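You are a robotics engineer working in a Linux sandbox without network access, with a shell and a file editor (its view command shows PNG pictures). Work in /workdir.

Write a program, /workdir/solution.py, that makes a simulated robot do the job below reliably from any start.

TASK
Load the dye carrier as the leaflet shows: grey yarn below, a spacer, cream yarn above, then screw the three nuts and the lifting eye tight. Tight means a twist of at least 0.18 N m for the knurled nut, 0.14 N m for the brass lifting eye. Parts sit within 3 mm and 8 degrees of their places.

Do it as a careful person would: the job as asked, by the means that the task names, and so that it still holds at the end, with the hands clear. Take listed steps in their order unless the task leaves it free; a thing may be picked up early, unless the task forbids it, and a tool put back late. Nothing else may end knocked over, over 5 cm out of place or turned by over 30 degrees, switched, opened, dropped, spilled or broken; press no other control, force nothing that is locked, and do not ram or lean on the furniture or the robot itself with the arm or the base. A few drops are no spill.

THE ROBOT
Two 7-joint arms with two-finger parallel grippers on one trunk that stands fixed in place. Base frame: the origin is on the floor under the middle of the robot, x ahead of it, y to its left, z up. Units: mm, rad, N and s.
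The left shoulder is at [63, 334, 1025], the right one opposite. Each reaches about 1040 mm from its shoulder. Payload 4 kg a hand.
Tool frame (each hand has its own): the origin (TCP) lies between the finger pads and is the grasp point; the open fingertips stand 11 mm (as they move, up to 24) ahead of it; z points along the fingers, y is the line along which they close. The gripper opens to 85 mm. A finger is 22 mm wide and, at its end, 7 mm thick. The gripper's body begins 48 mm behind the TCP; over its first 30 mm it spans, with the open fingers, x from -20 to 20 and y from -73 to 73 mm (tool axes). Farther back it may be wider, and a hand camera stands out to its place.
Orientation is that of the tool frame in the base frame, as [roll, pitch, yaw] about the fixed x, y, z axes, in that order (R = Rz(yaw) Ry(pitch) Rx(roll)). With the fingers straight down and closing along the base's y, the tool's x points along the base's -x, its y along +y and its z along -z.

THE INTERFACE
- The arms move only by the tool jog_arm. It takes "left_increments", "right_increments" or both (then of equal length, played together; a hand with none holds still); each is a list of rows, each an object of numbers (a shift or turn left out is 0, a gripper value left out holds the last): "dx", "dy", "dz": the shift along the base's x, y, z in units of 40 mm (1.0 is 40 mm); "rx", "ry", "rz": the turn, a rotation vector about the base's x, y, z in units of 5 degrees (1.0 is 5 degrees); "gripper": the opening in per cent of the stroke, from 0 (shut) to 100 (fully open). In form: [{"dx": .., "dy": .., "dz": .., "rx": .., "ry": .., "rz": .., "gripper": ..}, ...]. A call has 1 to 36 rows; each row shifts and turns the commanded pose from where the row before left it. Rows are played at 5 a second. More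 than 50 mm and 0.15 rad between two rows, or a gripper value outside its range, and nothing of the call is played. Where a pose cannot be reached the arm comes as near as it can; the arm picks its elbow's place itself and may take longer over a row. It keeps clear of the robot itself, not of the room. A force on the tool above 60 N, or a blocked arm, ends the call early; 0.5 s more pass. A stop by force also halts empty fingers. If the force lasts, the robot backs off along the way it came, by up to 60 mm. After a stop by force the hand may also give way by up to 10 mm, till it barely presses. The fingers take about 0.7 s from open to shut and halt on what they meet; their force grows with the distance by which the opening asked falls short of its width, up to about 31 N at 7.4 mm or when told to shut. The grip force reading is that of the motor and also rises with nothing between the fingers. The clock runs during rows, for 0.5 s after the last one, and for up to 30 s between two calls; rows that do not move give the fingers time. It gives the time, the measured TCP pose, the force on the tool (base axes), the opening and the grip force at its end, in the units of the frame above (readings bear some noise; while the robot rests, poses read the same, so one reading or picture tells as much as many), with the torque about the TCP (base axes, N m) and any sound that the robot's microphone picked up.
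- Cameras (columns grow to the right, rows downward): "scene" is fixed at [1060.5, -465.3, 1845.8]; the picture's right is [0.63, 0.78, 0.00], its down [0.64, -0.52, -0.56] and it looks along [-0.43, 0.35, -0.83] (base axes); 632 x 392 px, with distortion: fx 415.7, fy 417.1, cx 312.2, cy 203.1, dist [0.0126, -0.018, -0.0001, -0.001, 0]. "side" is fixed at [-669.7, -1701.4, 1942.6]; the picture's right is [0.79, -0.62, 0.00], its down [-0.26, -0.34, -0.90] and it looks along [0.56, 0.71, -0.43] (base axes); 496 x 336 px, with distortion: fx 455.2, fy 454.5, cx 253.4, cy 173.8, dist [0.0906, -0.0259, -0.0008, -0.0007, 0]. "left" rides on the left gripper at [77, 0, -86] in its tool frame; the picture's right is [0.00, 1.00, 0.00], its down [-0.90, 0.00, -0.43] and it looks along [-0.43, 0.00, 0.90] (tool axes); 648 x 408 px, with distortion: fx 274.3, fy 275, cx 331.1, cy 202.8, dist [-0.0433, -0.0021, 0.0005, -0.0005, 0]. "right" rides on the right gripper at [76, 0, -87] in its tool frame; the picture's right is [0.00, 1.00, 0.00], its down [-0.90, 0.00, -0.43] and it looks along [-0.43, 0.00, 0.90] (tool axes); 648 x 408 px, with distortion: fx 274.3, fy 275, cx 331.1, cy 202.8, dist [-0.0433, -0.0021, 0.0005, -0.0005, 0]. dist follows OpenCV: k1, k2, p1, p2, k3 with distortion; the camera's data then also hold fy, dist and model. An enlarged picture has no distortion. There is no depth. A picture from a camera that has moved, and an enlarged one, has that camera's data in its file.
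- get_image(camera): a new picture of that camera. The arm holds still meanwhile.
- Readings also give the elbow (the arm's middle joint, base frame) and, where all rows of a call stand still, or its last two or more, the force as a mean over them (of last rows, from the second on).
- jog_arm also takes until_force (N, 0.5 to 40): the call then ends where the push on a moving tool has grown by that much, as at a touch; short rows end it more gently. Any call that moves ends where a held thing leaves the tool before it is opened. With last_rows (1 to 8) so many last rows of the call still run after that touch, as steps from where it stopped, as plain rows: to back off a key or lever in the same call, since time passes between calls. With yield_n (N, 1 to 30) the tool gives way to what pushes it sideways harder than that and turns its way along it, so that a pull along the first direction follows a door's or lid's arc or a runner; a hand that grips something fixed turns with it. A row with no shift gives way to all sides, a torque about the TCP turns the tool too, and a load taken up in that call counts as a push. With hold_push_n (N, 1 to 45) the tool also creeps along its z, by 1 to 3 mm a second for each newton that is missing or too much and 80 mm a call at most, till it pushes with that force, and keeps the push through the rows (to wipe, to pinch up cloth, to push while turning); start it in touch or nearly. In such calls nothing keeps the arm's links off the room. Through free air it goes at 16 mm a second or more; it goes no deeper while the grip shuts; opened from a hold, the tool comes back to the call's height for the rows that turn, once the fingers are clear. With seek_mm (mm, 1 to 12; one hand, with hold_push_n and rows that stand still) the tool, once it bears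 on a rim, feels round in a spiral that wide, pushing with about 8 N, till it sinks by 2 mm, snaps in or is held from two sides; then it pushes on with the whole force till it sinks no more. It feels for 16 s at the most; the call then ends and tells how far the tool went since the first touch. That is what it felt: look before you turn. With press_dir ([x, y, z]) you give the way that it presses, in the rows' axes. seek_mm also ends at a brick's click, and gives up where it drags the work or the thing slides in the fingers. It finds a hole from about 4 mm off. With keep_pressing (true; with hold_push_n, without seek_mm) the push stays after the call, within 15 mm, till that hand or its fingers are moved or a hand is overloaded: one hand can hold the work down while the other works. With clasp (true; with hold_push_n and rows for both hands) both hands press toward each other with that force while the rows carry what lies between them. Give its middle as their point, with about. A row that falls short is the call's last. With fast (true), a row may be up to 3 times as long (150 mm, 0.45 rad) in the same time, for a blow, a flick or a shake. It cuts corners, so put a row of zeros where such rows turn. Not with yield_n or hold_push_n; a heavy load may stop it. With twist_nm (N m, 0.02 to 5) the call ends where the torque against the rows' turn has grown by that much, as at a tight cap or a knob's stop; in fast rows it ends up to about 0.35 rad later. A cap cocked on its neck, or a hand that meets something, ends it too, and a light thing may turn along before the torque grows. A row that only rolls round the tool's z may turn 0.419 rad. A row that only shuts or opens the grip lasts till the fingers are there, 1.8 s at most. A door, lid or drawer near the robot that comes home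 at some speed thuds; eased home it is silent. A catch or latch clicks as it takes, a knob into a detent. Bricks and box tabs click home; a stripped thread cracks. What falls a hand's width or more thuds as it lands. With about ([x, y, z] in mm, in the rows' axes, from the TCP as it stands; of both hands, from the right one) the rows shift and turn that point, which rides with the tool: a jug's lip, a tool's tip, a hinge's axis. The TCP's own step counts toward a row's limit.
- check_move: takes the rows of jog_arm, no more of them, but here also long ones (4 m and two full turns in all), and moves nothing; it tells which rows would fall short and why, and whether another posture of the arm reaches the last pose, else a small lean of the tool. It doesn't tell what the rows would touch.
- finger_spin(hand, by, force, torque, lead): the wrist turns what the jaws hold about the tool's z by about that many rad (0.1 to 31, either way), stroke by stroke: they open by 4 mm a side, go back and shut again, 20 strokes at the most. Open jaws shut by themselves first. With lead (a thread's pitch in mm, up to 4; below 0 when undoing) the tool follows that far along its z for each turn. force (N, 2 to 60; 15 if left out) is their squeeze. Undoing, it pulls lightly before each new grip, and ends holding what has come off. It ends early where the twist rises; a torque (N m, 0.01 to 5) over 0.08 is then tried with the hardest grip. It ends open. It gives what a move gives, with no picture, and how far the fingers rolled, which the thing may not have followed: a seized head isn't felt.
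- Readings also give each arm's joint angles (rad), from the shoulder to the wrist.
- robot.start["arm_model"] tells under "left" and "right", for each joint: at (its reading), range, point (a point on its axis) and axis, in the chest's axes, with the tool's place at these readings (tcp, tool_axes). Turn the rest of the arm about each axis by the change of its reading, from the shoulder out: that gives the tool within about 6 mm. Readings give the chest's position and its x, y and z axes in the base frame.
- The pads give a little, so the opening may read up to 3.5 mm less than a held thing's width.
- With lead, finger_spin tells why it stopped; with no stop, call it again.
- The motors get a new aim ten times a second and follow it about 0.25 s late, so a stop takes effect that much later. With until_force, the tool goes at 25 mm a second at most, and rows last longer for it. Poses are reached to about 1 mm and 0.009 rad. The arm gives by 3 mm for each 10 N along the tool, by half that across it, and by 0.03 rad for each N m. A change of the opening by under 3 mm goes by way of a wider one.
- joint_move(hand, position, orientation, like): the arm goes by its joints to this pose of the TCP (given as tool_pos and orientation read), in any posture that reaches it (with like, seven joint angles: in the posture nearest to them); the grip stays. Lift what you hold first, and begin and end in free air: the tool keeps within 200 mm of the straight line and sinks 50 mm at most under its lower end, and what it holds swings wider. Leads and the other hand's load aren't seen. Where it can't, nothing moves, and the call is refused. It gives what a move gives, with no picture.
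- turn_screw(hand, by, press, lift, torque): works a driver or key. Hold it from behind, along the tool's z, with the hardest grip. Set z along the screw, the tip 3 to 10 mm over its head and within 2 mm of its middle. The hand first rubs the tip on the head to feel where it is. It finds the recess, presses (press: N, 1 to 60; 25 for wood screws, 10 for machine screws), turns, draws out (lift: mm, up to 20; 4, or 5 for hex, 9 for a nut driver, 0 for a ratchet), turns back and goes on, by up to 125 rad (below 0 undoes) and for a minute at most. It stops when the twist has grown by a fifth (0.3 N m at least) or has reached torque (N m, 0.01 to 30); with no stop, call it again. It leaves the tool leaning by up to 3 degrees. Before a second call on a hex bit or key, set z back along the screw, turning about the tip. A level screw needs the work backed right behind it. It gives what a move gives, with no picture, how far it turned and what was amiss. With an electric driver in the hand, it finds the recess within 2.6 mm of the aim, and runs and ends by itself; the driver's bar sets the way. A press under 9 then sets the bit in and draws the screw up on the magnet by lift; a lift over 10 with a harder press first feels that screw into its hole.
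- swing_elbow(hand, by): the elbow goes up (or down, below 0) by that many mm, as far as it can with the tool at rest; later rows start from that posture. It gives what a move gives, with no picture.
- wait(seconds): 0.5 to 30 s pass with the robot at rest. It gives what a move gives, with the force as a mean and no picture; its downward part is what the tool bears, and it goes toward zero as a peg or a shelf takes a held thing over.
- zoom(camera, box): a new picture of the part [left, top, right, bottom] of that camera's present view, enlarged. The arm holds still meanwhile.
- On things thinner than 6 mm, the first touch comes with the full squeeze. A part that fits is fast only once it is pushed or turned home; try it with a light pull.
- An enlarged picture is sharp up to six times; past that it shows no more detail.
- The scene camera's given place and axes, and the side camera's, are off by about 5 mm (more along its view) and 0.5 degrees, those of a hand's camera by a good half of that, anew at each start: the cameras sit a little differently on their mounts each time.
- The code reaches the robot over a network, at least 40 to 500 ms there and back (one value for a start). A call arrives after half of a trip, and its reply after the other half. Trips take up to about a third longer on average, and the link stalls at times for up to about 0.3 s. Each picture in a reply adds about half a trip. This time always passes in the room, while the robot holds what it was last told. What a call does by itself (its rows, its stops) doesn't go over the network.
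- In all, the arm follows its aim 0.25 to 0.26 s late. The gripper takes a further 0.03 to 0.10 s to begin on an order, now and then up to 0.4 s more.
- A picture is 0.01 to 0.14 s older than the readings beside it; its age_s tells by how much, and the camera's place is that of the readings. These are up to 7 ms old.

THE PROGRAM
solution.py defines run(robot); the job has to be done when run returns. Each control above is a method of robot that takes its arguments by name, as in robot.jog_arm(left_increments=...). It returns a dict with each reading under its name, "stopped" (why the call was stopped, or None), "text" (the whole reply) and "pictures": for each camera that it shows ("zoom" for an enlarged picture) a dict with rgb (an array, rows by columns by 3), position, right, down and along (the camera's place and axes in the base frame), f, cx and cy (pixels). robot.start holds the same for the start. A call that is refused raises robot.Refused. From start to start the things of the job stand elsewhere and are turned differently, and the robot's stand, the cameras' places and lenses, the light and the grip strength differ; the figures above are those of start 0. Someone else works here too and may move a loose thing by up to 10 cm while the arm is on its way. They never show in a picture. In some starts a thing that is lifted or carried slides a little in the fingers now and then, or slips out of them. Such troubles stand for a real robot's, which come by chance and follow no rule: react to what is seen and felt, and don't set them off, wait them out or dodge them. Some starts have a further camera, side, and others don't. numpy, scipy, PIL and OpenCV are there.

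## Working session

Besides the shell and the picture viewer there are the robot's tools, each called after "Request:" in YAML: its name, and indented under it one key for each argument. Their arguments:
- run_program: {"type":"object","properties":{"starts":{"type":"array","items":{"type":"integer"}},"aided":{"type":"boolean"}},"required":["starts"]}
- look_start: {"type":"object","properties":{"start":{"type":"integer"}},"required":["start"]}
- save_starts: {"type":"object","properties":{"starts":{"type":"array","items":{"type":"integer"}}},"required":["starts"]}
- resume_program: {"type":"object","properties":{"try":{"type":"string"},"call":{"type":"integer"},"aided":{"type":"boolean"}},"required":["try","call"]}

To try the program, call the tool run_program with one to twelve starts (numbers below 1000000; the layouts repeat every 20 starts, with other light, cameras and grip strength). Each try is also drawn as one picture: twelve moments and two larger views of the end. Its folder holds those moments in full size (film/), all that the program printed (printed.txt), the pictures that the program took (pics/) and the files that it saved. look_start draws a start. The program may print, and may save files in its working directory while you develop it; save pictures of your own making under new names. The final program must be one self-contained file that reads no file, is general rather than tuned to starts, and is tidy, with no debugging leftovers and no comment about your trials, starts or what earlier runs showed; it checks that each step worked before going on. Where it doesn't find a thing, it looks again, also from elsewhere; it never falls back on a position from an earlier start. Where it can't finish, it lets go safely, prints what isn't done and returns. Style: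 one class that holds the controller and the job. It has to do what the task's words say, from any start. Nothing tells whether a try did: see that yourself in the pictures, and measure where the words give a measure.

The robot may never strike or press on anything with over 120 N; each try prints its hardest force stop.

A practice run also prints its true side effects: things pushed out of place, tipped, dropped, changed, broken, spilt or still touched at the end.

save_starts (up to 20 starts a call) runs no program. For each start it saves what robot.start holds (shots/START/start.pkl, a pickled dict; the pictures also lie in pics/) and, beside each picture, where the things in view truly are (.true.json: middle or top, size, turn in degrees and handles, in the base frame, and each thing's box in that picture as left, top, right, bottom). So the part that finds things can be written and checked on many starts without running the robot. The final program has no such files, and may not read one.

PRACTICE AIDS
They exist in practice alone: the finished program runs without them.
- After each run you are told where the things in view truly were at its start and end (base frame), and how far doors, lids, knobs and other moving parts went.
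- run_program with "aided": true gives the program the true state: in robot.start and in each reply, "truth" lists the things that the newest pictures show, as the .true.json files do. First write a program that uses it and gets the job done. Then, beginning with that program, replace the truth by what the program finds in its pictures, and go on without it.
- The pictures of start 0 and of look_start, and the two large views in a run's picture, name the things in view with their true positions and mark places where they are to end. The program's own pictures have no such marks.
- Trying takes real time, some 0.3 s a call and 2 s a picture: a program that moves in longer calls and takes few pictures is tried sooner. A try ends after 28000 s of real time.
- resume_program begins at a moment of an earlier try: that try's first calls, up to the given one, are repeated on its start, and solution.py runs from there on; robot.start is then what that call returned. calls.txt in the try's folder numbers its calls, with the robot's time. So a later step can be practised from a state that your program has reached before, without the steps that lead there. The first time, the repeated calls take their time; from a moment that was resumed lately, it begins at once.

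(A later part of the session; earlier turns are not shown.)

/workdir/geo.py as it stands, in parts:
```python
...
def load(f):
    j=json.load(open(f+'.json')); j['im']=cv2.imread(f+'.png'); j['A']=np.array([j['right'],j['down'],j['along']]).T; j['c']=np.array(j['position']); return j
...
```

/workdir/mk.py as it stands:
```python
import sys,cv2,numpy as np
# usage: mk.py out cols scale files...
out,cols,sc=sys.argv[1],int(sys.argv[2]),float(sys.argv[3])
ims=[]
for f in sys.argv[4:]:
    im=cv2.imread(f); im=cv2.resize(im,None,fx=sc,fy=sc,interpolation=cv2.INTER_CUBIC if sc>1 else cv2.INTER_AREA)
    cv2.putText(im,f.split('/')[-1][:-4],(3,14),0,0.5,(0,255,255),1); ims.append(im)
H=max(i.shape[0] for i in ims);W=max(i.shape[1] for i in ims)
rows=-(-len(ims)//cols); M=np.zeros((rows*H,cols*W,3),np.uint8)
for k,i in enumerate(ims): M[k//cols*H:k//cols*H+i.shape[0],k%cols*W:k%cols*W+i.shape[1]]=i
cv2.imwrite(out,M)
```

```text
truly, at the start (base frame, mm): grey yarn package middle [831.0, -93.0, 874.0], turned 179.0 degrees; cream yarn package middle [539.0, -409.0, 874.0], turned 99.0 degrees; orange spacer middle [522.0, -231.0, 856.0], turned 151.0 degrees; grey yarn package middle [556.0, 160.0, 874.0], turned -21.0 degrees; cream yarn package middle [514.0, -104.0, 874.0], turned -41.0 degrees; orange spacer middle [580.0, 62.0, 856.0], turned 43.0 degrees; grey yarn package middle [622.0, 252.0, 874.0], turned 28.0 degrees; cream yarn package middle [606.0, -242.0, 874.0], turned -82.0 degrees; orange spacer middle [665.0, 106.0, 856.0], turned -37.0 degrees; knurled nut middle [708.0, -210.0, 859.0], turned 34.0 degrees; knurled nut middle [650.0, -481.0, 859.0], turned -117.0 degrees; knurled nut middle [721.0, -322.0, 859.0], turned 30.0 degrees; brass lifting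 eye middle [585.0, -329.0, 875.0], turned -80.0 degrees; leaflet middle [615.0, 529.0, 983.0], turned -89.0 degrees; wad of wool waste middle [545.0, -655.0, 857.0], turned 10.0 degrees
truly, at the end (base frame, mm): grey yarn package middle [831.0, -93.0, 874.0], turned 179.0 degrees; cream yarn package middle [539.0, -409.0, 874.0], turned 99.0 degrees; orange spacer middle [522.0, -231.0, 856.0], turned 151.0 degrees; grey yarn package middle [556.0, 160.0, 874.0], turned -21.0 degrees; cream yarn package middle [514.0, -104.0, 874.0], turned -41.0 degrees; orange spacer middle [580.0, 62.0, 856.0], turned 43.0 degrees; grey yarn package middle [622.0, 252.0, 874.0], turned 28.0 degrees; cream yarn package middle [606.0, -242.0, 874.0], turned -82.0 degrees; orange spacer middle [665.0, 106.0, 856.0], turned -37.0 degrees; knurled nut middle [708.0, -210.0, 859.0], turned 34.0 degrees; knurled nut middle [650.0, -481.0, 859.0], turned -117.0 degrees; knurled nut middle [721.0, -322.0, 859.0], turned 30.0 degrees; brass lifting eye middle [585.0, -329.0, 875.0], turned -80.0 degrees; leaflet middle [615.0, 529.0, 983.0], turned -89.0 degrees
rt by 14.0 mm and 0.122 rad)
   >> right hand out of reach, approached as far as the arm can: row 1 (row 1: joint 6, 7 at its end (1 is at the shoulder); short by 22.0 mm and 0.122 rad)
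10.8 l [376.7, 353.0, 1167.9] [-3.135, 0.003, -2.141] F [0.4, -0.3, 0.1] T [-0.01, 0.0, 0.01] w 85.2 0.0 q [1.0, 0.7, 2.2, 1.5, -0.6, 2.0, -3.1] 
   >> left hand out of reach, approached as far as the arm can: row 1 (row 1: joint 6, 7 at its end (1 is at the shoulder); short by 25.0 mm and 0.122 rad)
   >> right hand out of reach, approached as far as the arm can: row 1 (row 1: joint 6, 7 at its end (1 is at the shoulder); short by 15.0 mm and 0.122 rad)
10.8 r [365.4, -363.6, 1181.9] [3.136, 0.006, 2.14] F [0.0, 0.5, 0.7] T [-0.02, -0.01, -0.03] w 85.0 0.1 q [1.0, 0.7, 2.2, 1.5, -0.6, 2.0, -3.1] 
   >> left hand out of reach, approached as far as the arm can: row 1 (row 1: joint 6, 7 at its end (1 is at the shoulder); short by 25.0 mm and 0.122 rad)
   >> right hand out of reach, approached as far as the arm can: row 1 (row 1: joint 6, 7 at its end (1 is at the shoulder); short by 15.0 mm and 0.122 rad)
12.2 l [376.2, 351.6, 1166.7] [-3.128, 0.009, -2.135] F [-0.3, 0.5, 0.2] T [0.0, 0.02, 0.02] w 85.2 0.0 q [1.0, 0.7, 2.2, 1.5, -0.7, 2.1, -3.1] 
   >> left hand out of reach, approached as far as the arm can: row 1 (row 1: joint 6, 7 at its end (1 is at the shoulder); short by 20.0 mm and 0.122 rad)
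   >> right hand out of reach, approached as far as the arm can: row 1 (row 1: joint 6, 7 at its end (1 is at the shoulder); short by 5.0 mm and 0.122 rad)
12.2 r [365.2, -363.8, 1181.3] [3.126, 0.011, 2.131] F [0.0, 0.0, 0.3] T [-0.01, 0.0, 0.03] w 85.0 0.0 q [1.0, 0.7, 2.2, 1.5, -0.6, 2.0, -3.1] 
   >> left hand out of reach, approached as far as the arm can: row 1 (row 1: joint 6, 7 at its end (1 is at the shoulder); short by 20.0 mm and 0.122 rad)
   >> right hand out of reach, approached as far as the arm can: row 1 (row 1: joint 6, 7 at its end (1 is at the shoulder); short by 5.0 mm and 0.122 rad)
Traceback (most recent call last):
  File "solution.py", line 74, in run
    C=A([t['centre'] for t in T.values() if t['name']=='dye carrier'][0]); C[2]=950
        ~~~~~~~~~~~~~~~~~~~~~~~~~~~~~~~~~~~~~~~~~~~~~~~~~~~~~~~~~~~~~^^^
IndexError: list index out of range

start 8: the program ran to its end; ended at 67 s after 43 calls; force stops 0; side effects: none; picture: runs/008_start8/film.png
truly, at the start (base frame, mm): grey yarn package middle [549.0, 111.0, 874.0], turned 124.0 degrees; cream yarn package middle [585.0, -361.0, 874.0], turned -121.0 degrees; orange spacer middle [442.0, 17.0, 856.0], turned -14.0 degrees; grey yarn package middle [463.0, 150.0, 874.0], turned 35.0 degrees; cream yarn package middle [595.0, -487.0, 874.0], turned 89.0 degrees; orange spacer middle [661.0, 81.0, 856.0], turned -118.0 degrees; grey yarn package middle [723.0, 261.0, 874.0], turned -174.0 degrees; cream yarn package middle [449.0, -376.0, 874.0], turned 171.0 degrees; orange spacer middle [678.0, 7.0, 856.0], turned -76.0 degrees; knurled nut middle [498.0, -264.0, 859.0], turned 116.0 degrees; knurled nut middle [412.0, -215.0, 859.0], turned 87.0 degrees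; knurled nut middle [434.0, -48.0, 859.0], turned -10.0 degrees; brass lifting eye middle [779.0, -198.0, 875.0], turned 98.0 degrees; dye carrier middle [560.0, -120.0, 939.0], turned -90.0 degrees; leaflet middle [506.0, 481.0, 983.0], turned -87.0 degrees; navy yarn ball middle [756.0, 26.0, 873.0], turned -173.0 degrees
truly, at the end (base frame, mm): grey yarn package middle [549.0, 111.0, 874.0], turned 124.0 degrees; cream yarn package middle [585.0, -361.0, 874.0], turned -121.0 degrees; orange spacer middle [442.0, 17.0, 856.0], turned -14.0 degrees; grey yarn package middle [463.0, 150.0, 874.0], turned 35.0 degrees; cream yarn package middle [595.0, -487.0, 874.0], turned 89.0 degrees; orange spacer middle [661.0, 81.0, 856.0], turned -118.0 degrees; grey yarn package middle [723.0, 261.0, 874.0], turned -174.0 degrees; cream yarn package middle [449.0, -376.0, 874.0], turned 171.0 degrees; orange spacer middle [678.0, 7.0, 856.0], turned -76.0 degrees; knurled nut middle [498.0, -264.0, 859.0], turned 116.0 degrees; knurled nut middle [412.0, -215.0, 859.0], turned 87.0 degrees; knurled nut middle [434.0, -48.0, 859.0], turned -10.0 degrees; brass lifting eye middle [779.0, -198.0, 875.0], turned 98.0 degrees; dye carrier middle [560.0, -120.0, 939.0], turned -90.0 degrees; leaflet middle [506.0, 481.0, 983.0], turned -87.0 degrees; yarn scale tare button middle [708.0, -461.0, 869.0], slid to -0.0 (shut 0.0, open 2.0)
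truly, parts that move: yarn scale tare button slides from 0 (shut) to 2 (open) mm: -0 at the start, -0 to -0 on the way, -0 at the end
.9 l [328.1, 419.5, 1200.2] [3.139, -0.002, 0.0] F [0.2, 0.2, 0.1] T [-0.03, -0.01, 0.03] w 85.2 0.1 q [0.1, -0.1, 0.3, 1.4, 0.0, 1.8, 0.3] 
23.9 r [530.7, -131.7, 1088.5] [-3.138, -0.346, 0.393] F [1.0, -0.5, 0.5] T [0.01, 0.0, -0.03] w 85.5 0.1 q [0.3, 0.2, -0.1, 1.5, 0.0, 1.1, -0.0] 
27.2 r [496.4, -147.4, 1060.8] [3.14, -0.871, 0.4] F [0.1, -0.2, 0.5] T [-0.04, 0.0, -0.04] w 85.5 0.1 q [0.4, -0.0, -0.0, 2.2, -0.1, 0.1, 0.1] 
32.1 r [458.7, -162.1, 1075.2] [3.141, -0.176, -1.346] F [-0.8, 0.3, 0.0] T [-0.01, 0.0, -0.02] w 85.5 0.0 q [0.1, 0.4, -0.6, 1.4, 0.4, 1.5, -2.1] 
35.9 r [458.4, -162.5, 1074.8] [3.14, -0.007, 0.396] F [0.4, 0.0, 0.2] T [-0.03, 0.0, -0.02] w 85.5 0.1 q [-0.3, 0.5, -1.1, 1.4, 0.4, 1.5, -0.4] 
39.8 r [458.6, -161.3, 1075.4] [3.138, -0.171, 2.145] F [1.1, -0.7, 0.5] T [0.04, 0.06, -0.06] w 85.5 0.1 q [-0.4, 0.8, -1.6, 1.4, 0.6, 1.7, 1.1] 
43.6 r [458.5, -163.6, 1074.7] [-3.14, -0.173, 0.394] F [0.4, -0.2, 0.3] T [0.01, 0.0, 0.01] w 85.5 0.1 q [-0.5, 0.4, -1.2, 1.6, 0.4, 1.3, -0.4] 
45.9 r [547.6, 112.3, 1068.3] [3.141, -0.342, 0.733] F [0.3, 1.0, -0.9] T [-0.02, -0.01, 0.0] w 85.5 0.1 q [0.3, 0.8, -1.0, 1.0, 0.8, 1.3, -0.4] 
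47.3 r [549.5, 109.7, 970.3] [-3.14, -0.356, 0.733] F [0.5, -0.6, 0.2] T [-0.01, 0.0, -0.03] w 85.5 0.1 q [0.3, 0.8, -1.0, 1.2, 0.8, 1.1, -0.5] 
49.5 r [548.8, 110.9, 1071.2] [-3.14, -0.349, 0.735] F [1.1, -0.5, -0.1] T [0.03, 0.04, -0.03] w 85.5 0.2 q [0.3, 0.8, -1.0, 1.0, 0.7, 1.3, -0.4] 
53.0 r [451.3, -376.5, 1068.5] [-3.141, -0.349, -0.117] F [0.7, -0.3, 0.2] T [0.0, 0.02, -0.03] w 85.5 0.0 q [-1.2, -0.0, -1.0, 1.9, -0.0, 0.9, 0.1] 
54.4 r [448.6, -375.3, 969.3] [-3.14, -0.347, -0.117] F [-0.4, 0.2, 0.6] T [-0.01, 0.01, -0.01] w 85.5 0.1 q [-1.0, 0.2, -1.0, 2.1, 0.3, 0.6, -0.3] 
56.8 r [447.7, -376.4, 1069.8] [3.14, -0.351, -0.117] F [-0.4, -0.1, -0.2] T [0.02, -0.02, -0.02] w 85.5 0.1 q [-1.3, -0.0, -1.1, 1.9, -0.1, 1.0, 0.1] 
60.3 r [443.7, 15.8, 1070.7] [-3.14, -0.345, 0.737] F [-0.3, -0.2, 0.1] T [0.01, -0.02, -0.01] w 85.5 0.0 q [-0.0, 0.5, -1.2, 1.5, 0.6, 1.1, -0.5] 
62.3 r [441.4, 17.5, 1070.2] [3.136, -0.356, 0.739] F [0.6, -0.2, -0.4] T [0.0, 0.02, 0.01] w 85.5 0.0 q [-0.0, 0.5, -1.2, 1.5, 0.6, 1.1, -0.5] 
65.3 r [412.1, -214.0, 1070.1] [-3.142, -0.346, 0.316] F [-1.2, -0.4, 0.5] T [0.05, 0.0, 0.03] w 85.5 0.1 q [-0.9, -0.2, -1.0, 1.9, -0.2, 1.0, 0.3] 
67.1 r [411.4, -215.0, 1070.0] [-3.142, -0.346, 0.316] F [0.5, 0.5, 0.4] T [-0.01, 0.01, 0.03] w 85.5 0.0 q [-0.9, -0.2, -1.0, 1.9, -0.2, 1.0, 0.3]

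start 9: the program ran to its end; ended at 56 s after 48 calls; force stops 0; side effects: none; picture: runs/008_start9/film.png
truly, at the start (base frame, mm): grey yarn package middle [521.0, 14.0, 874.0], turned 175.0 degrees; cream yarn package middle [484.0, -474.0, 874.0], turned -102.0 degrees; orange spacer middle [771.0, -134.0, 856.0], turned 59.0 degrees; grey yarn package middle [607.0, 64.0, 874.0], turned 85.0 degrees; cream yarn package middle [753.0, -241.0, 874.0], turned -20.0 degrees; orange spacer middle [489.0, 92.0, 856.0], turned -12.0 degrees; grey yarn package middle [691.0, 191.0, 874.0], turned -178.0 degrees; cream yarn package middle [635.0, -448.0, 874.0], turned -18.0 degrees; orange spacer middle [587.0, 190.0, 856.0], turned -54.0 degrees; knurled nut middle [641.0, -559.0, 859.0], turned -33.0 degrees; knurled nut middle [625.0, -274.0, 859.0], turned -23.0 degrees; knurled nut middle [488.0, -317.0, 859.0], turned -68.0 degrees; brass lifting eye middle [494.0, -202.0, 875.0], turned 5.0 degrees; dye carrier middle [610.0, -120.0, 939.0], turned -90.0 degrees; navy yarn ball middle [806.0, 26.0, 873.0], turned -173.0 degrees; leaflet middle [533.0, 449.0, 983.0], turned -90.0 degrees
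truly, at the end (base frame, mm): grey yarn package middle [521.0, 14.0, 874.0], turned 175.0 degrees; cream yarn package middle [484.0, -474.0, 874.0], turned -102.0 degrees; orange spacer middle [771.0, -134.0, 856.0], turned 59.0 degrees; grey yarn package middle [607.0, 64.0, 874.0], turned 85.0 degrees; cream yarn package middle [753.0, -241.0, 874.0], turned -20.0 degrees; orange spacer middle [489.0, 92.0, 856.0], turned -12.0 degrees; grey yarn package middle [691.0, 191.0, 874.0], turned -178.0 degrees; cream yarn package middle [635.0, -448.0, 874.0], turned -18.0 degrees; orange spacer middle [587.0, 190.0, 856.0], turned -54.0 degrees; knurled nut middle [641.0, -559.0, 859.0], turned -33.0 degrees; knurled nut middle [625.0, -274.0, 859.0], turned -23.0 degrees; knurled nut middle [488.0, -317.0, 859.0], turned -68.0 degrees; brass lifting eye middle [494.0, -202.0, 875.0], turned 5.0 degrees; dye carrier middle [610.0, -120.0, 939.0], turned -90.0 degrees; leaflet middle [533.0, 449.0, 983.0], turned -90.0 degrees; yarn scale tare button middle [758.0, -461.0, 869.0], slid to -0.0 (shut 0.0, open 2.0)
truly, parts that move: yarn scale tare button slides from 0 (shut) to 2 (open) mm: -0 at the start, -0 to -0 on the way, -0 at the end
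-160.5, 1075.6] [-3.14, -0.169, 0.359] F [0.4, -0.4, -0.4] T [-0.01, 0.0, 0.01] w 85.3 0.0 q [2.7, -0.6, 1.8, 1.5, 0.6, 1.4, -0.5] 
36.9 r [520.9, 15.6, 1067.0] [3.138, -0.351, 0.64] F [-0.4, -0.4, -0.9] T [0.05, 0.02, 0.05] w 85.3 0.1 q [3.1, -0.7, 1.8, 1.4, 0.8, 1.2, -0.6] 
37.8 r [521.2, 14.3, 1071.9] [3.14, -0.356, 0.641] F [-0.5, -0.5, -0.1] T [-0.01, 0.03, 0.05] w 85.3 0.1 q [3.1, -0.7, 1.8, 1.4, 0.8, 1.3, -0.5] 
41.4 r [484.1, -475.1, 1068.5] [-3.136, -0.344, -0.321] F [-0.1, 0.5, -0.4] T [-0.04, 0.02, -0.02] w 85.3 0.1 q [1.6, -0.4, 1.5, 1.8, 0.6, 1.1, -0.6] 
43.2 r [483.5, -474.9, 969.9] [3.141, -0.349, -0.328] F [0.0, 0.6, 0.0] T [0.01, 0.0, 0.03] w 85.3 0.1 q [1.8, -0.5, 1.8, 2.0, 0.8, 0.8, -0.7] 
44.5 r [484.3, -472.0, 1071.4] [3.139, -0.351, -0.333] F [0.7, 0.2, -0.1] T [0.02, -0.01, 0.04] w 85.3 0.0 q [1.6, -0.4, 1.5, 1.8, 0.6, 1.1, -0.6] 
47.9 r [491.9, 32.1, 1070.2] [-3.14, -0.353, 0.665] F [1.0, 0.1, 0.4] T [0.0, -0.01, -0.02] w 85.3 0.0 q [3.1, -0.7, 1.7, 1.4, 1.0, 1.3, -0.7] 
   >> right hand out of reach, approached as far as the arm can: row 12 (row 12: joint 1 at its end (1 is at the shoulder); short by 14.0 mm and 0.035 rad)
48.7 r [492.1, 33.6, 1067.4] [-3.14, -0.353, 0.665] F [-0.4, 0.6, 0.2] T [0.0, 0.03, 0.01] w 85.3 0.0 q [3.1, -0.7, 1.7, 1.4, 1.0, 1.3, -0.7] 
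   >> right hand out of reach, approached as far as the arm can: row 1 (row 1: joint 1 at its end (1 is at the shoulder); short by 41.0 mm and 0.035 rad)
49.6 r [492.6, 33.8, 1067.9] [-3.138, -0.36, 0.665] F [-0.4, 0.4, -0.5] T [-0.05, -0.02, -0.02] w 85.3 0.1 q [3.1, -0.7, 1.7, 1.4, 1.0, 1.3, -0.7] 
   >> right hand out of reach, approached as far as the arm can: row 1 (row 1: joint 1 at its end (1 is at the shoulder); short by 29.0 mm and 0.052 rad)
51.7 r [485.5, -316.2, 1069.9] [-3.129, -0.349, 0.03] F [-0.4, 0.6, -0.9] T [-0.03, -0.02, 0.0] w 85.3 0.0 q [2.0, -0.7, 1.2, 1.8, 0.9, 1.3, -0.8] 
52.9 r [487.6, -316.7, 956.1] [3.134, -0.344, 0.031] F [0.1, 0.4, 0.3] T [-0.02, -0.02, -0.02] w 85.3 0.1 q [2.1, -0.7, 1.5, 2.1, 1.1, 1.1, -1.0] 
54.3 r [486.6, -317.1, 1069.3] [3.14, -0.351, 0.03] F [-0.2, 0.5, 0.5] T [-0.04, -0.01, -0.02] w 85.3 0.1 q [2.0, -0.7, 1.3, 1.8, 0.9, 1.3, -0.8] 
55.5 r [496.9, -200.9, 1069.2] [3.135, -0.344, 0.286] F [-0.3, -0.5, 0.7] T [0.0, 0.0, -0.02] w 85.3 0.0 q [2.3, -0.6, 1.4, 1.7, 0.9, 1.3, -0.8] 
56.4 r [493.5, -202.2, 1069.4] [-3.14, -0.354, 0.291] F [-0.4, 0.6, 0.5] T [0.03, -0.01, 0.04] w 85.3 0.1 q [2.3, -0.6, 1.4, 1.8, 0.9, 1.3, -0.8]

start 10: the program ran to its end; ended at 56 s after 47 calls; force stops 0; side effects: none; picture: runs/008_start10/film.png
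truly, at the start (base frame, mm): grey yarn package middle [622.0, 206.0, 874.0], turned 41.0 degrees; cream yarn package middle [610.0, -273.0, 874.0], turned 1.0 degrees; orange spacer middle [481.0, 49.0, 856.0], turned -80.0 degrees; grey yarn package middle [477.0, -27.0, 874.0], turned -75.0 degrees; cream yarn package middle [745.0, -164.0, 874.0], turned 94.0 degrees; orange spacer middle [555.0, 64.0, 856.0], turned -16.0 degrees; grey yarn package middle [642.0, 106.0, 874.0], turned 100.0 degrees; cream yarn package middle [531.0, -207.0, 874.0], turned -116.0 degrees; orange spacer middle [465.0, 205.0, 856.0], turned -103.0 degrees; knurled nut middle [712.0, 70.0, 859.0], turned -68.0 degrees; knurled nut middle [573.0, -385.0, 859.0], turned -28.0 degrees; knurled nut middle [484.0, -335.0, 859.0], turned 149.0 degrees; brass lifting eye middle [668.0, -435.0, 875.0], turned 89.0 degrees; dye carrier middle [610.0, -70.0, 939.0], turned -90.0 degrees; leaflet middle [580.0, 506.0, 983.0], turned -94.0 degrees
truly, at the end (base frame, mm): grey yarn package middle [622.0, 206.0, 874.0], turned 41.0 degrees; cream yarn package middle [610.0, -273.0, 874.0], turned 1.0 degrees; orange spacer middle [481.0, 49.0, 856.0], turned -80.0 degrees; grey yarn package middle [477.0, -27.0, 874.0], turned -75.0 degrees; cream yarn package middle [745.0, -164.0, 874.0], turned 94.0 degrees; orange spacer middle [555.0, 64.0, 856.0], turned -16.0 degrees; grey yarn package middle [642.0, 106.0, 874.0], turned 100.0 degrees; cream yarn package middle [531.0, -207.0, 874.0], turned -116.0 degrees; orange spacer middle [465.0, 205.0, 856.0], turned -103.0 degrees; knurled nut middle [712.0, 70.0, 859.0], turned -68.0 degrees; knurled nut middle [573.0, -385.0, 859.0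], turned -28.0 degrees; knurled nut middle [484.0, -335.0, 859.0], turned 149.0 degrees; brass lifting eye middle [668.0, -435.0, 875.0], turned 89.0 degrees; yarn scale tare button middle [758.0, -411.0, 869.0], slid to -0.0 (shut 0.0, open 2.0); lint roller middle [802.0, -499.0, 876.0], turned 0.0 degrees; lint roller drum middle [858.0, -499.0, 876.0], turned to -0.0 degrees (shut 0.0, open 360.0)
truly, parts that move: yarn scale tare button slides from 0 (shut) to 2 (open) mm: -0 at the start, -0 to -0 on the way, -0 at the end; lint roller drum turns from 0 (shut) to 360 (open) degrees: -0 at the start, -0 to -0 on the way, -0 at the end
-100.8, 1060.8] [3.129, -0.875, 0.456] F [-0.1, -0.1, 0.2] T [-0.01, -0.02, 0.0] w 85.3 0.1 q [-0.0, 0.1, -0.5, 2.1, 0.8, 0.1, -0.8] 
23.3 r [509.9, -118.2, 1074.6] [-3.14, -0.169, -1.313] F [-0.3, 0.1, -0.9] T [0.0, 0.04, 0.0] w 85.3 0.0 q [0.4, 0.5, -0.2, 1.1, 0.3, 1.6, -1.9] 
26.7 r [511.5, -117.2, 1074.3] [3.14, -0.001, 0.447] F [-0.8, -0.5, -0.3] T [0.01, -0.02, -0.02] w 85.3 0.0 q [0.1, 0.5, -0.7, 1.2, 0.3, 1.5, -0.2] 
30.1 r [509.8, -116.8, 1075.0] [-3.14, -0.178, 2.187] F [-0.5, 0.3, -0.6] T [-0.02, -0.01, 0.02] w 85.3 0.0 q [-0.2, 0.7, -1.1, 1.1, 0.5, 1.6, 1.4] 
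33.3 r [511.2, -116.7, 1076.8] [-3.136, -0.173, 0.438] F [-0.1, 0.1, 0.2] T [-0.02, -0.02, -0.01] w 85.3 0.0 q [-0.0, 0.4, -0.7, 1.4, 0.3, 1.3, -0.2] 
34.6 r [477.3, -26.9, 1068.9] [3.133, -0.347, 0.631] F [-0.1, 0.4, -0.2] T [0.01, -0.03, 0.03] w 85.3 0.1 q [0.1, 0.3, -0.8, 1.5, 0.3, 1.0, -0.3] 
35.6 r [477.7, -27.0, 1069.9] [-3.14, -0.347, 0.627] F [-0.1, 0.4, 0.2] T [0.02, 0.0, -0.01] w 85.3 0.1 q [0.1, 0.3, -0.8, 1.5, 0.3, 1.0, -0.3] 
37.9 r [531.0, -204.7, 1068.4] [-3.138, -0.354, 0.258] F [-0.4, 0.4, 1.0] T [0.01, 0.02, 0.02] w 85.3 0.0 q [-0.3, 0.2, -0.6, 1.6, 0.2, 1.0, -0.2] 
39.7 r [531.1, -208.0, 1071.5] [-3.142, -0.347, 0.251] F [0.0, 0.6, 0.1] T [0.02, 0.01, 0.0] w 85.3 0.1 q [-0.3, 0.2, -0.6, 1.6, 0.2, 1.0, -0.2] 
42.2 r [479.8, 47.5, 1070.4] [3.14, -0.347, 0.733] F [-0.1, -0.6, -0.3] T [0.0, 0.02, -0.01] w 85.3 0.2 q [0.3, 0.5, -0.7, 1.4, 0.4, 1.1, -0.3] 
43.9 r [480.4, 48.9, 1069.2] [3.138, -0.345, 0.733] F [-0.2, -0.4, -0.7] T [-0.01, 0.02, 0.0] w 85.3 0.0 q [0.3, 0.5, -0.7, 1.4, 0.4, 1.1, -0.3] 
47.0 r [484.1, -334.2, 1070.7] [-3.135, -0.358, -0.009] F [0.0, -0.3, 0.5] T [0.02, -0.01, 0.03] w 85.3 0.1 q [-0.5, 0.0, -0.5, 1.8, 0.0, 0.9, -0.0] 
48.9 r [484.6, -335.5, 953.6] [3.136, -0.351, -0.012] F [-0.3, -0.7, 0.2] T [0.0, 0.03, 0.0] w 85.3 0.1 q [-0.4, 0.2, -0.5, 2.1, 0.2, 0.6, -0.2] 
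50.3 r [483.4, -335.7, 1070.7] [3.14, -0.351, -0.014] F [0.1, 0.0, -0.9] T [0.01, -0.03, -0.03] w 85.3 0.0 q [-0.5, 0.1, -0.5, 1.8, 0.0, 1.0, -0.0] 
52.6 r [668.7, -435.0, 1070.4] [-3.138, -0.342, -0.169] F [0.0, 0.4, 0.3] T [-0.02, 0.02, -0.01] w 85.3 0.0 q [-0.4, 0.5, -0.4, 1.2, 0.3, 1.1, -0.2] 
54.5 r [667.4, -436.0, 969.1] [-3.138, -0.351, -0.169] F [0.2, -0.3, -0.6] T [0.0, -0.01, -0.02] w 85.3 0.0 q [-0.4, 0.6, -0.4, 1.4, 0.3, 0.8, -0.2] 
55.9 r [668.5, -435.2, 1070.0] [3.138, -0.347, -0.168] F [0.0, -0.8, -0.8] T [-0.01, 0.01, 0.0] w 85.3 0.0 q [-0.4, 0.5, -0.4, 1.2, 0.3, 1.1, -0.2]

start 11: the program ran to its end; ended at 51 s after 43 calls; force stops 0; side effects: none; picture: runs/008_start11/film.png
truly, at the start (base frame, mm): grey yarn package middle [743.0, 216.0, 874.0], turned 44.0 degrees; cream yarn package middle [787.0, -98.0, 874.0], turned 75.0 degrees; orange spacer middle [672.0, 312.0, 856.0], turned 30.0 degrees; grey yarn package middle [520.0, 192.0, 874.0], turned 175.0 degrees; cream yarn package middle [665.0, -186.0, 874.0], turned -96.0 degrees; orange spacer middle [515.0, 74.0, 856.0], turned -18.0 degrees; grey yarn package middle [534.0, 295.0, 874.0], turned 40.0 degrees; cream yarn package middle [644.0, -366.0, 874.0], turned 155.0 degrees; orange spacer middle [633.0, 228.0, 856.0], turned 135.0 degrees; knurled nut middle [645.0, -109.0, 859.0], turned 147.0 degrees; knurled nut middle [538.0, -286.0, 859.0], turned 23.0 degrees; knurled nut middle [530.0, -182.0, 859.0], turned 47.0 degrees; brass lifting eye middle [549.0, -85.0, 875.0], turned -88.0 degrees; dye carrier middle [660.0, 30.0, 939.0], turned -90.0 degrees
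truly, at the end (base frame, mm): grey yarn package middle [743.0, 216.0, 874.0], turned 44.0 degrees; cream yarn package middle [787.0, -98.0, 874.0], turned 75.0 degrees; orange spacer middle [672.0, 312.0, 856.0], turned 30.0 degrees; grey yarn package middle [520.0, 192.0, 874.0], turned 175.0 degrees; cream yarn package middle [665.0, -186.0, 874.0], turned -96.0 degrees; orange spacer middle [515.0, 74.0, 856.0], turned -18.0 degrees; grey yarn package middle [534.0, 295.0, 874.0], turned 40.0 degrees; cream yarn package middle [644.0, -366.0, 874.0], turned 155.0 degrees; orange spacer middle [633.0, 228.0, 856.0], turned 135.0 degrees; knurled nut middle [645.0, -109.0, 859.0], turned 147.0 degrees; knurled nut middle [538.0, -286.0, 859.0], turned 23.0 degrees; knurled nut middle [530.0, -182.0, 859.0], turned 47.0 degrees; brass lifting eye middle [549.0, -85.0, 875.0], turned -88.0 degrees; dye carrier middle [660.0, 30.0, 939.0], turned -90.0 degrees; yarn scale tare button middle [808.0, -311.0, 869.0], slid to -0.0 (shut 0.0, open 2.0); wad of wool waste middle [545.0, -555.0, 857.0], turned 10.0 degrees
truly, parts that move: yarn scale tare button slides from 0 (shut) to 2 (open) mm: -0 at the start, -0 to -0 on the way, -0 at the end
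, 1.5, -0.1, 1.3, 0.3] 
17.1 r [329.3, -419.5, 1201.7] [-3.14, -0.007, -0.004] F [0.1, 0.8, 0.5] T [0.04, -0.02, -0.01] w 85.3 0.1 q [-0.6, -0.1, -0.2, 1.4, -0.0, 1.8, 0.3] 
18.7 l [634.7, 42.2, 1090.5] [3.138, -0.344, -0.463] F [-0.4, 0.0, 0.2] T [0.06, -0.02, 0.02] w 85.0 0.0 q [0.8, 0.6, 0.8, 1.0, -0.5, 1.3, 0.3] 
20.9 l [596.7, 61.9, 1060.6] [-3.136, -0.878, -0.466] F [-0.2, -0.3, -0.5] T [0.04, -0.03, 0.06] w 85.0 0.0 q [1.0, 0.3, 0.7, 1.9, -1.1, 0.2, 1.1] 
24.8 l [562.4, 78.7, 1074.6] [3.138, -0.176, -2.208] F [-0.6, -1.1, -0.2] T [0.02, 0.0, -0.02] w 85.0 0.2 q [0.6, 0.7, 0.5, 0.8, -0.5, 1.8, 2.0] 
28.3 l [561.0, 78.2, 1073.7] [3.141, -0.002, -0.461] F [0.6, -1.1, 0.4] T [0.02, 0.0, 0.0] w 85.0 0.1 q [0.8, 0.7, 0.9, 0.9, -0.6, 1.7, 0.3] 
31.9 l [561.2, 80.3, 1075.0] [-3.14, -0.174, 1.283] F [0.5, -0.3, 0.0] T [-0.02, -0.02, 0.03] w 85.0 0.1 q [1.0, 0.9, 1.3, 0.9, -0.7, 1.8, -1.3] 
35.4 l [560.6, 77.8, 1074.6] [-3.138, -0.176, -0.468] F [-0.7, 0.2, 0.3] T [0.0, -0.01, -0.03] w 85.0 0.0 q [1.0, 0.6, 0.9, 1.2, -0.5, 1.4, 0.4] 
36.9 l [520.3, 195.3, 1071.3] [3.136, -0.346, -0.288] F [0.1, -0.5, -1.0] T [-0.01, -0.02, 0.03] w 85.0 0.1 q [1.2, 0.3, 1.1, 1.7, -0.4, 1.0, 0.3] 
38.1 l [518.9, 190.3, 968.1] [-3.14, -0.351, -0.291] F [0.2, -0.2, 0.0] T [0.0, -0.02, 0.01] w 85.0 0.2 q [1.1, 0.4, 1.0, 1.9, -0.6, 0.7, 0.5] 
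39.9 l [520.6, 191.8, 1072.1] [-3.14, -0.354, -0.291] F [-0.3, 0.7, -0.2] T [0.01, 0.03, -0.01] w 85.0 0.0 q [1.2, 0.3, 1.2, 1.7, -0.4, 1.0, 0.3] 
41.4 l [515.2, 71.0, 1068.5] [3.138, -0.342, -0.511] F [0.1, 0.1, -0.2] T [-0.01, 0.0, -0.02] w 85.0 0.0 q [1.2, 0.4, 1.0, 1.5, -0.4, 1.1, 0.4] 
42.7 l [515.3, 74.9, 1070.8] [-3.14, -0.355, -0.513] F [0.1, 0.5, 0.1] T [-0.02, 0.01, 0.0] w 85.0 0.1 q [1.2, 0.4, 1.0, 1.6, -0.4, 1.1, 0.4] 
45.0 l [529.1, -180.2, 1069.5] [-3.14, -0.344, -0.829] F [-0.1, -0.2, -0.1] T [0.02, -0.01, -0.01] w 85.0 0.1 q [1.1, 0.8, 0.8, 0.8, -0.6, 1.4, 0.3] 
46.4 l [530.6, -180.9, 953.8] [-3.14, -0.347, -0.829] F [-0.1, 0.0, 0.4] T [-0.02, 0.0, 0.0] w 85.0 0.1 q [1.2, 0.8, 0.8, 1.1, -0.7, 1.1, 0.4] 
48.1 l [530.8, -182.4, 1069.3] [-3.14, -0.347, -0.829] F [-0.6, -0.7, -0.8] T [0.05, 0.0, 0.02] w 85.0 0.2 q [1.1, 0.8, 0.8, 0.8, -0.6, 1.4, 0.3] 
49.4 l [549.6, -86.2, 1070.0] [3.131, -0.358, -0.705] F [0.5, 0.5, 0.0] T [0.01, -0.03, 0.0] w 85.0 0.0 q [1.1, 0.6, 0.9, 1.1, -0.6, 1.2, 0.4] 
51.0 l [548.9, -85.0, 1070.1] [-3.14, -0.345, -0.7] F [0.4, 0.2, 0.0] T [0.0, 0.01, 0.01] w 85.0 0.0 q [1.1, 0.6, 0.9, 1.1, -0.6, 1.3, 0.3]
```

```bash
cd /workdir; ls runs; ls -l --time-style=full-iso runs/*/film.png | awk '{print $7,$9}'; df -h . | tail -1
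```

```text
002_start0
003_start0
004_start0
005_start0
006_start0
007_start0
008_start0
008_start1
008_start10
008_start11
008_start2
008_start3
008_start4
008_start5
008_start6
008_start7
008_start8
008_start9
00:00:00.000000000 runs/002_start0/film.png
00:00:00.000000000 runs/003_start0/film.png
00:00:00.000000000 runs/004_start0/film.png
00:00:00.000000000 runs/005_start0/film.png
00:00:00.000000000 runs/006_start0/film.png
00:00:00.000000000 runs/007_start0/film.png
00:00:00.000000000 runs/008_start0/film.png
00:00:00.000000000 runs/008_start1/film.png
00:00:00.000000000 runs/008_start10/film.png
00:00:00.000000000 runs/008_start11/film.png
00:00:00.000000000 runs/008_start2/film.png
00:00:00.000000000 runs/008_start3/film.png
00:00:00.000000000 runs/008_start4/film.png
00:00:00.000000000 runs/008_start5/film.png
00:00:00.000000000 runs/008_start6/film.png
00:00:00.000000000 runs/008_start7/film.png
00:00:00.000000000 runs/008_start8/film.png
00:00:00.000000000 runs/008_start9/film.png
/dev/vda        252G  1.7G   80G   3% /
```

```bash
cd /workdir; cat > data.py <<'E'
import json,glob,numpy as np,cv2,os
from base import *
def loadpic(f):
    j=json.load(open(f[:-4]+'.json')); j['rgb']=cv2.imread(f)[:,:,::-1].copy(); j['file']=f
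    for k in ('position','right','down','along','dist'):
        if k in j: j[k]=np.array(j[k],float)
    return j
def loadrun(d):
    L=json.load(open(d+'/log.json')); fs=sorted(f for f in glob.glob(d+'/pics/*.png') if not os.path.basename(f).startswith('000'))
    assert len(fs)==len(L['log']),(len(fs),len(L['log']))
    return [(h,tag,np.array(p),Rot.from_euler('xyz',o).as_matrix(),f) for (h,tag,p,o),f in zip(L['log'],fs)],L['truth']
E
ls runs/008_start1 ; python3 - <<'E'
from data import *
import os
fs=[]
for s in (1,3,5,6,9,10):
    L,T=loadrun(f'runs/008_start{s}'); fs+=[x[4] for x in L if x[1]=='carrier']
os.system('python3 mk.py pics/b.png 5 0.6 '+' '.join(fs))
fs=[]
for s in (2,5):
    L,T=loadrun(f'runs/008_start{s}'); fs+=[x[4] for x in L[:8]]
os.system('python3 mk.py pics/a.png 4 0.75 '+' '.join(fs))
E
```

```text
calls.txt
film
film.png
log.json
pics
printed.txt
solution.py
```

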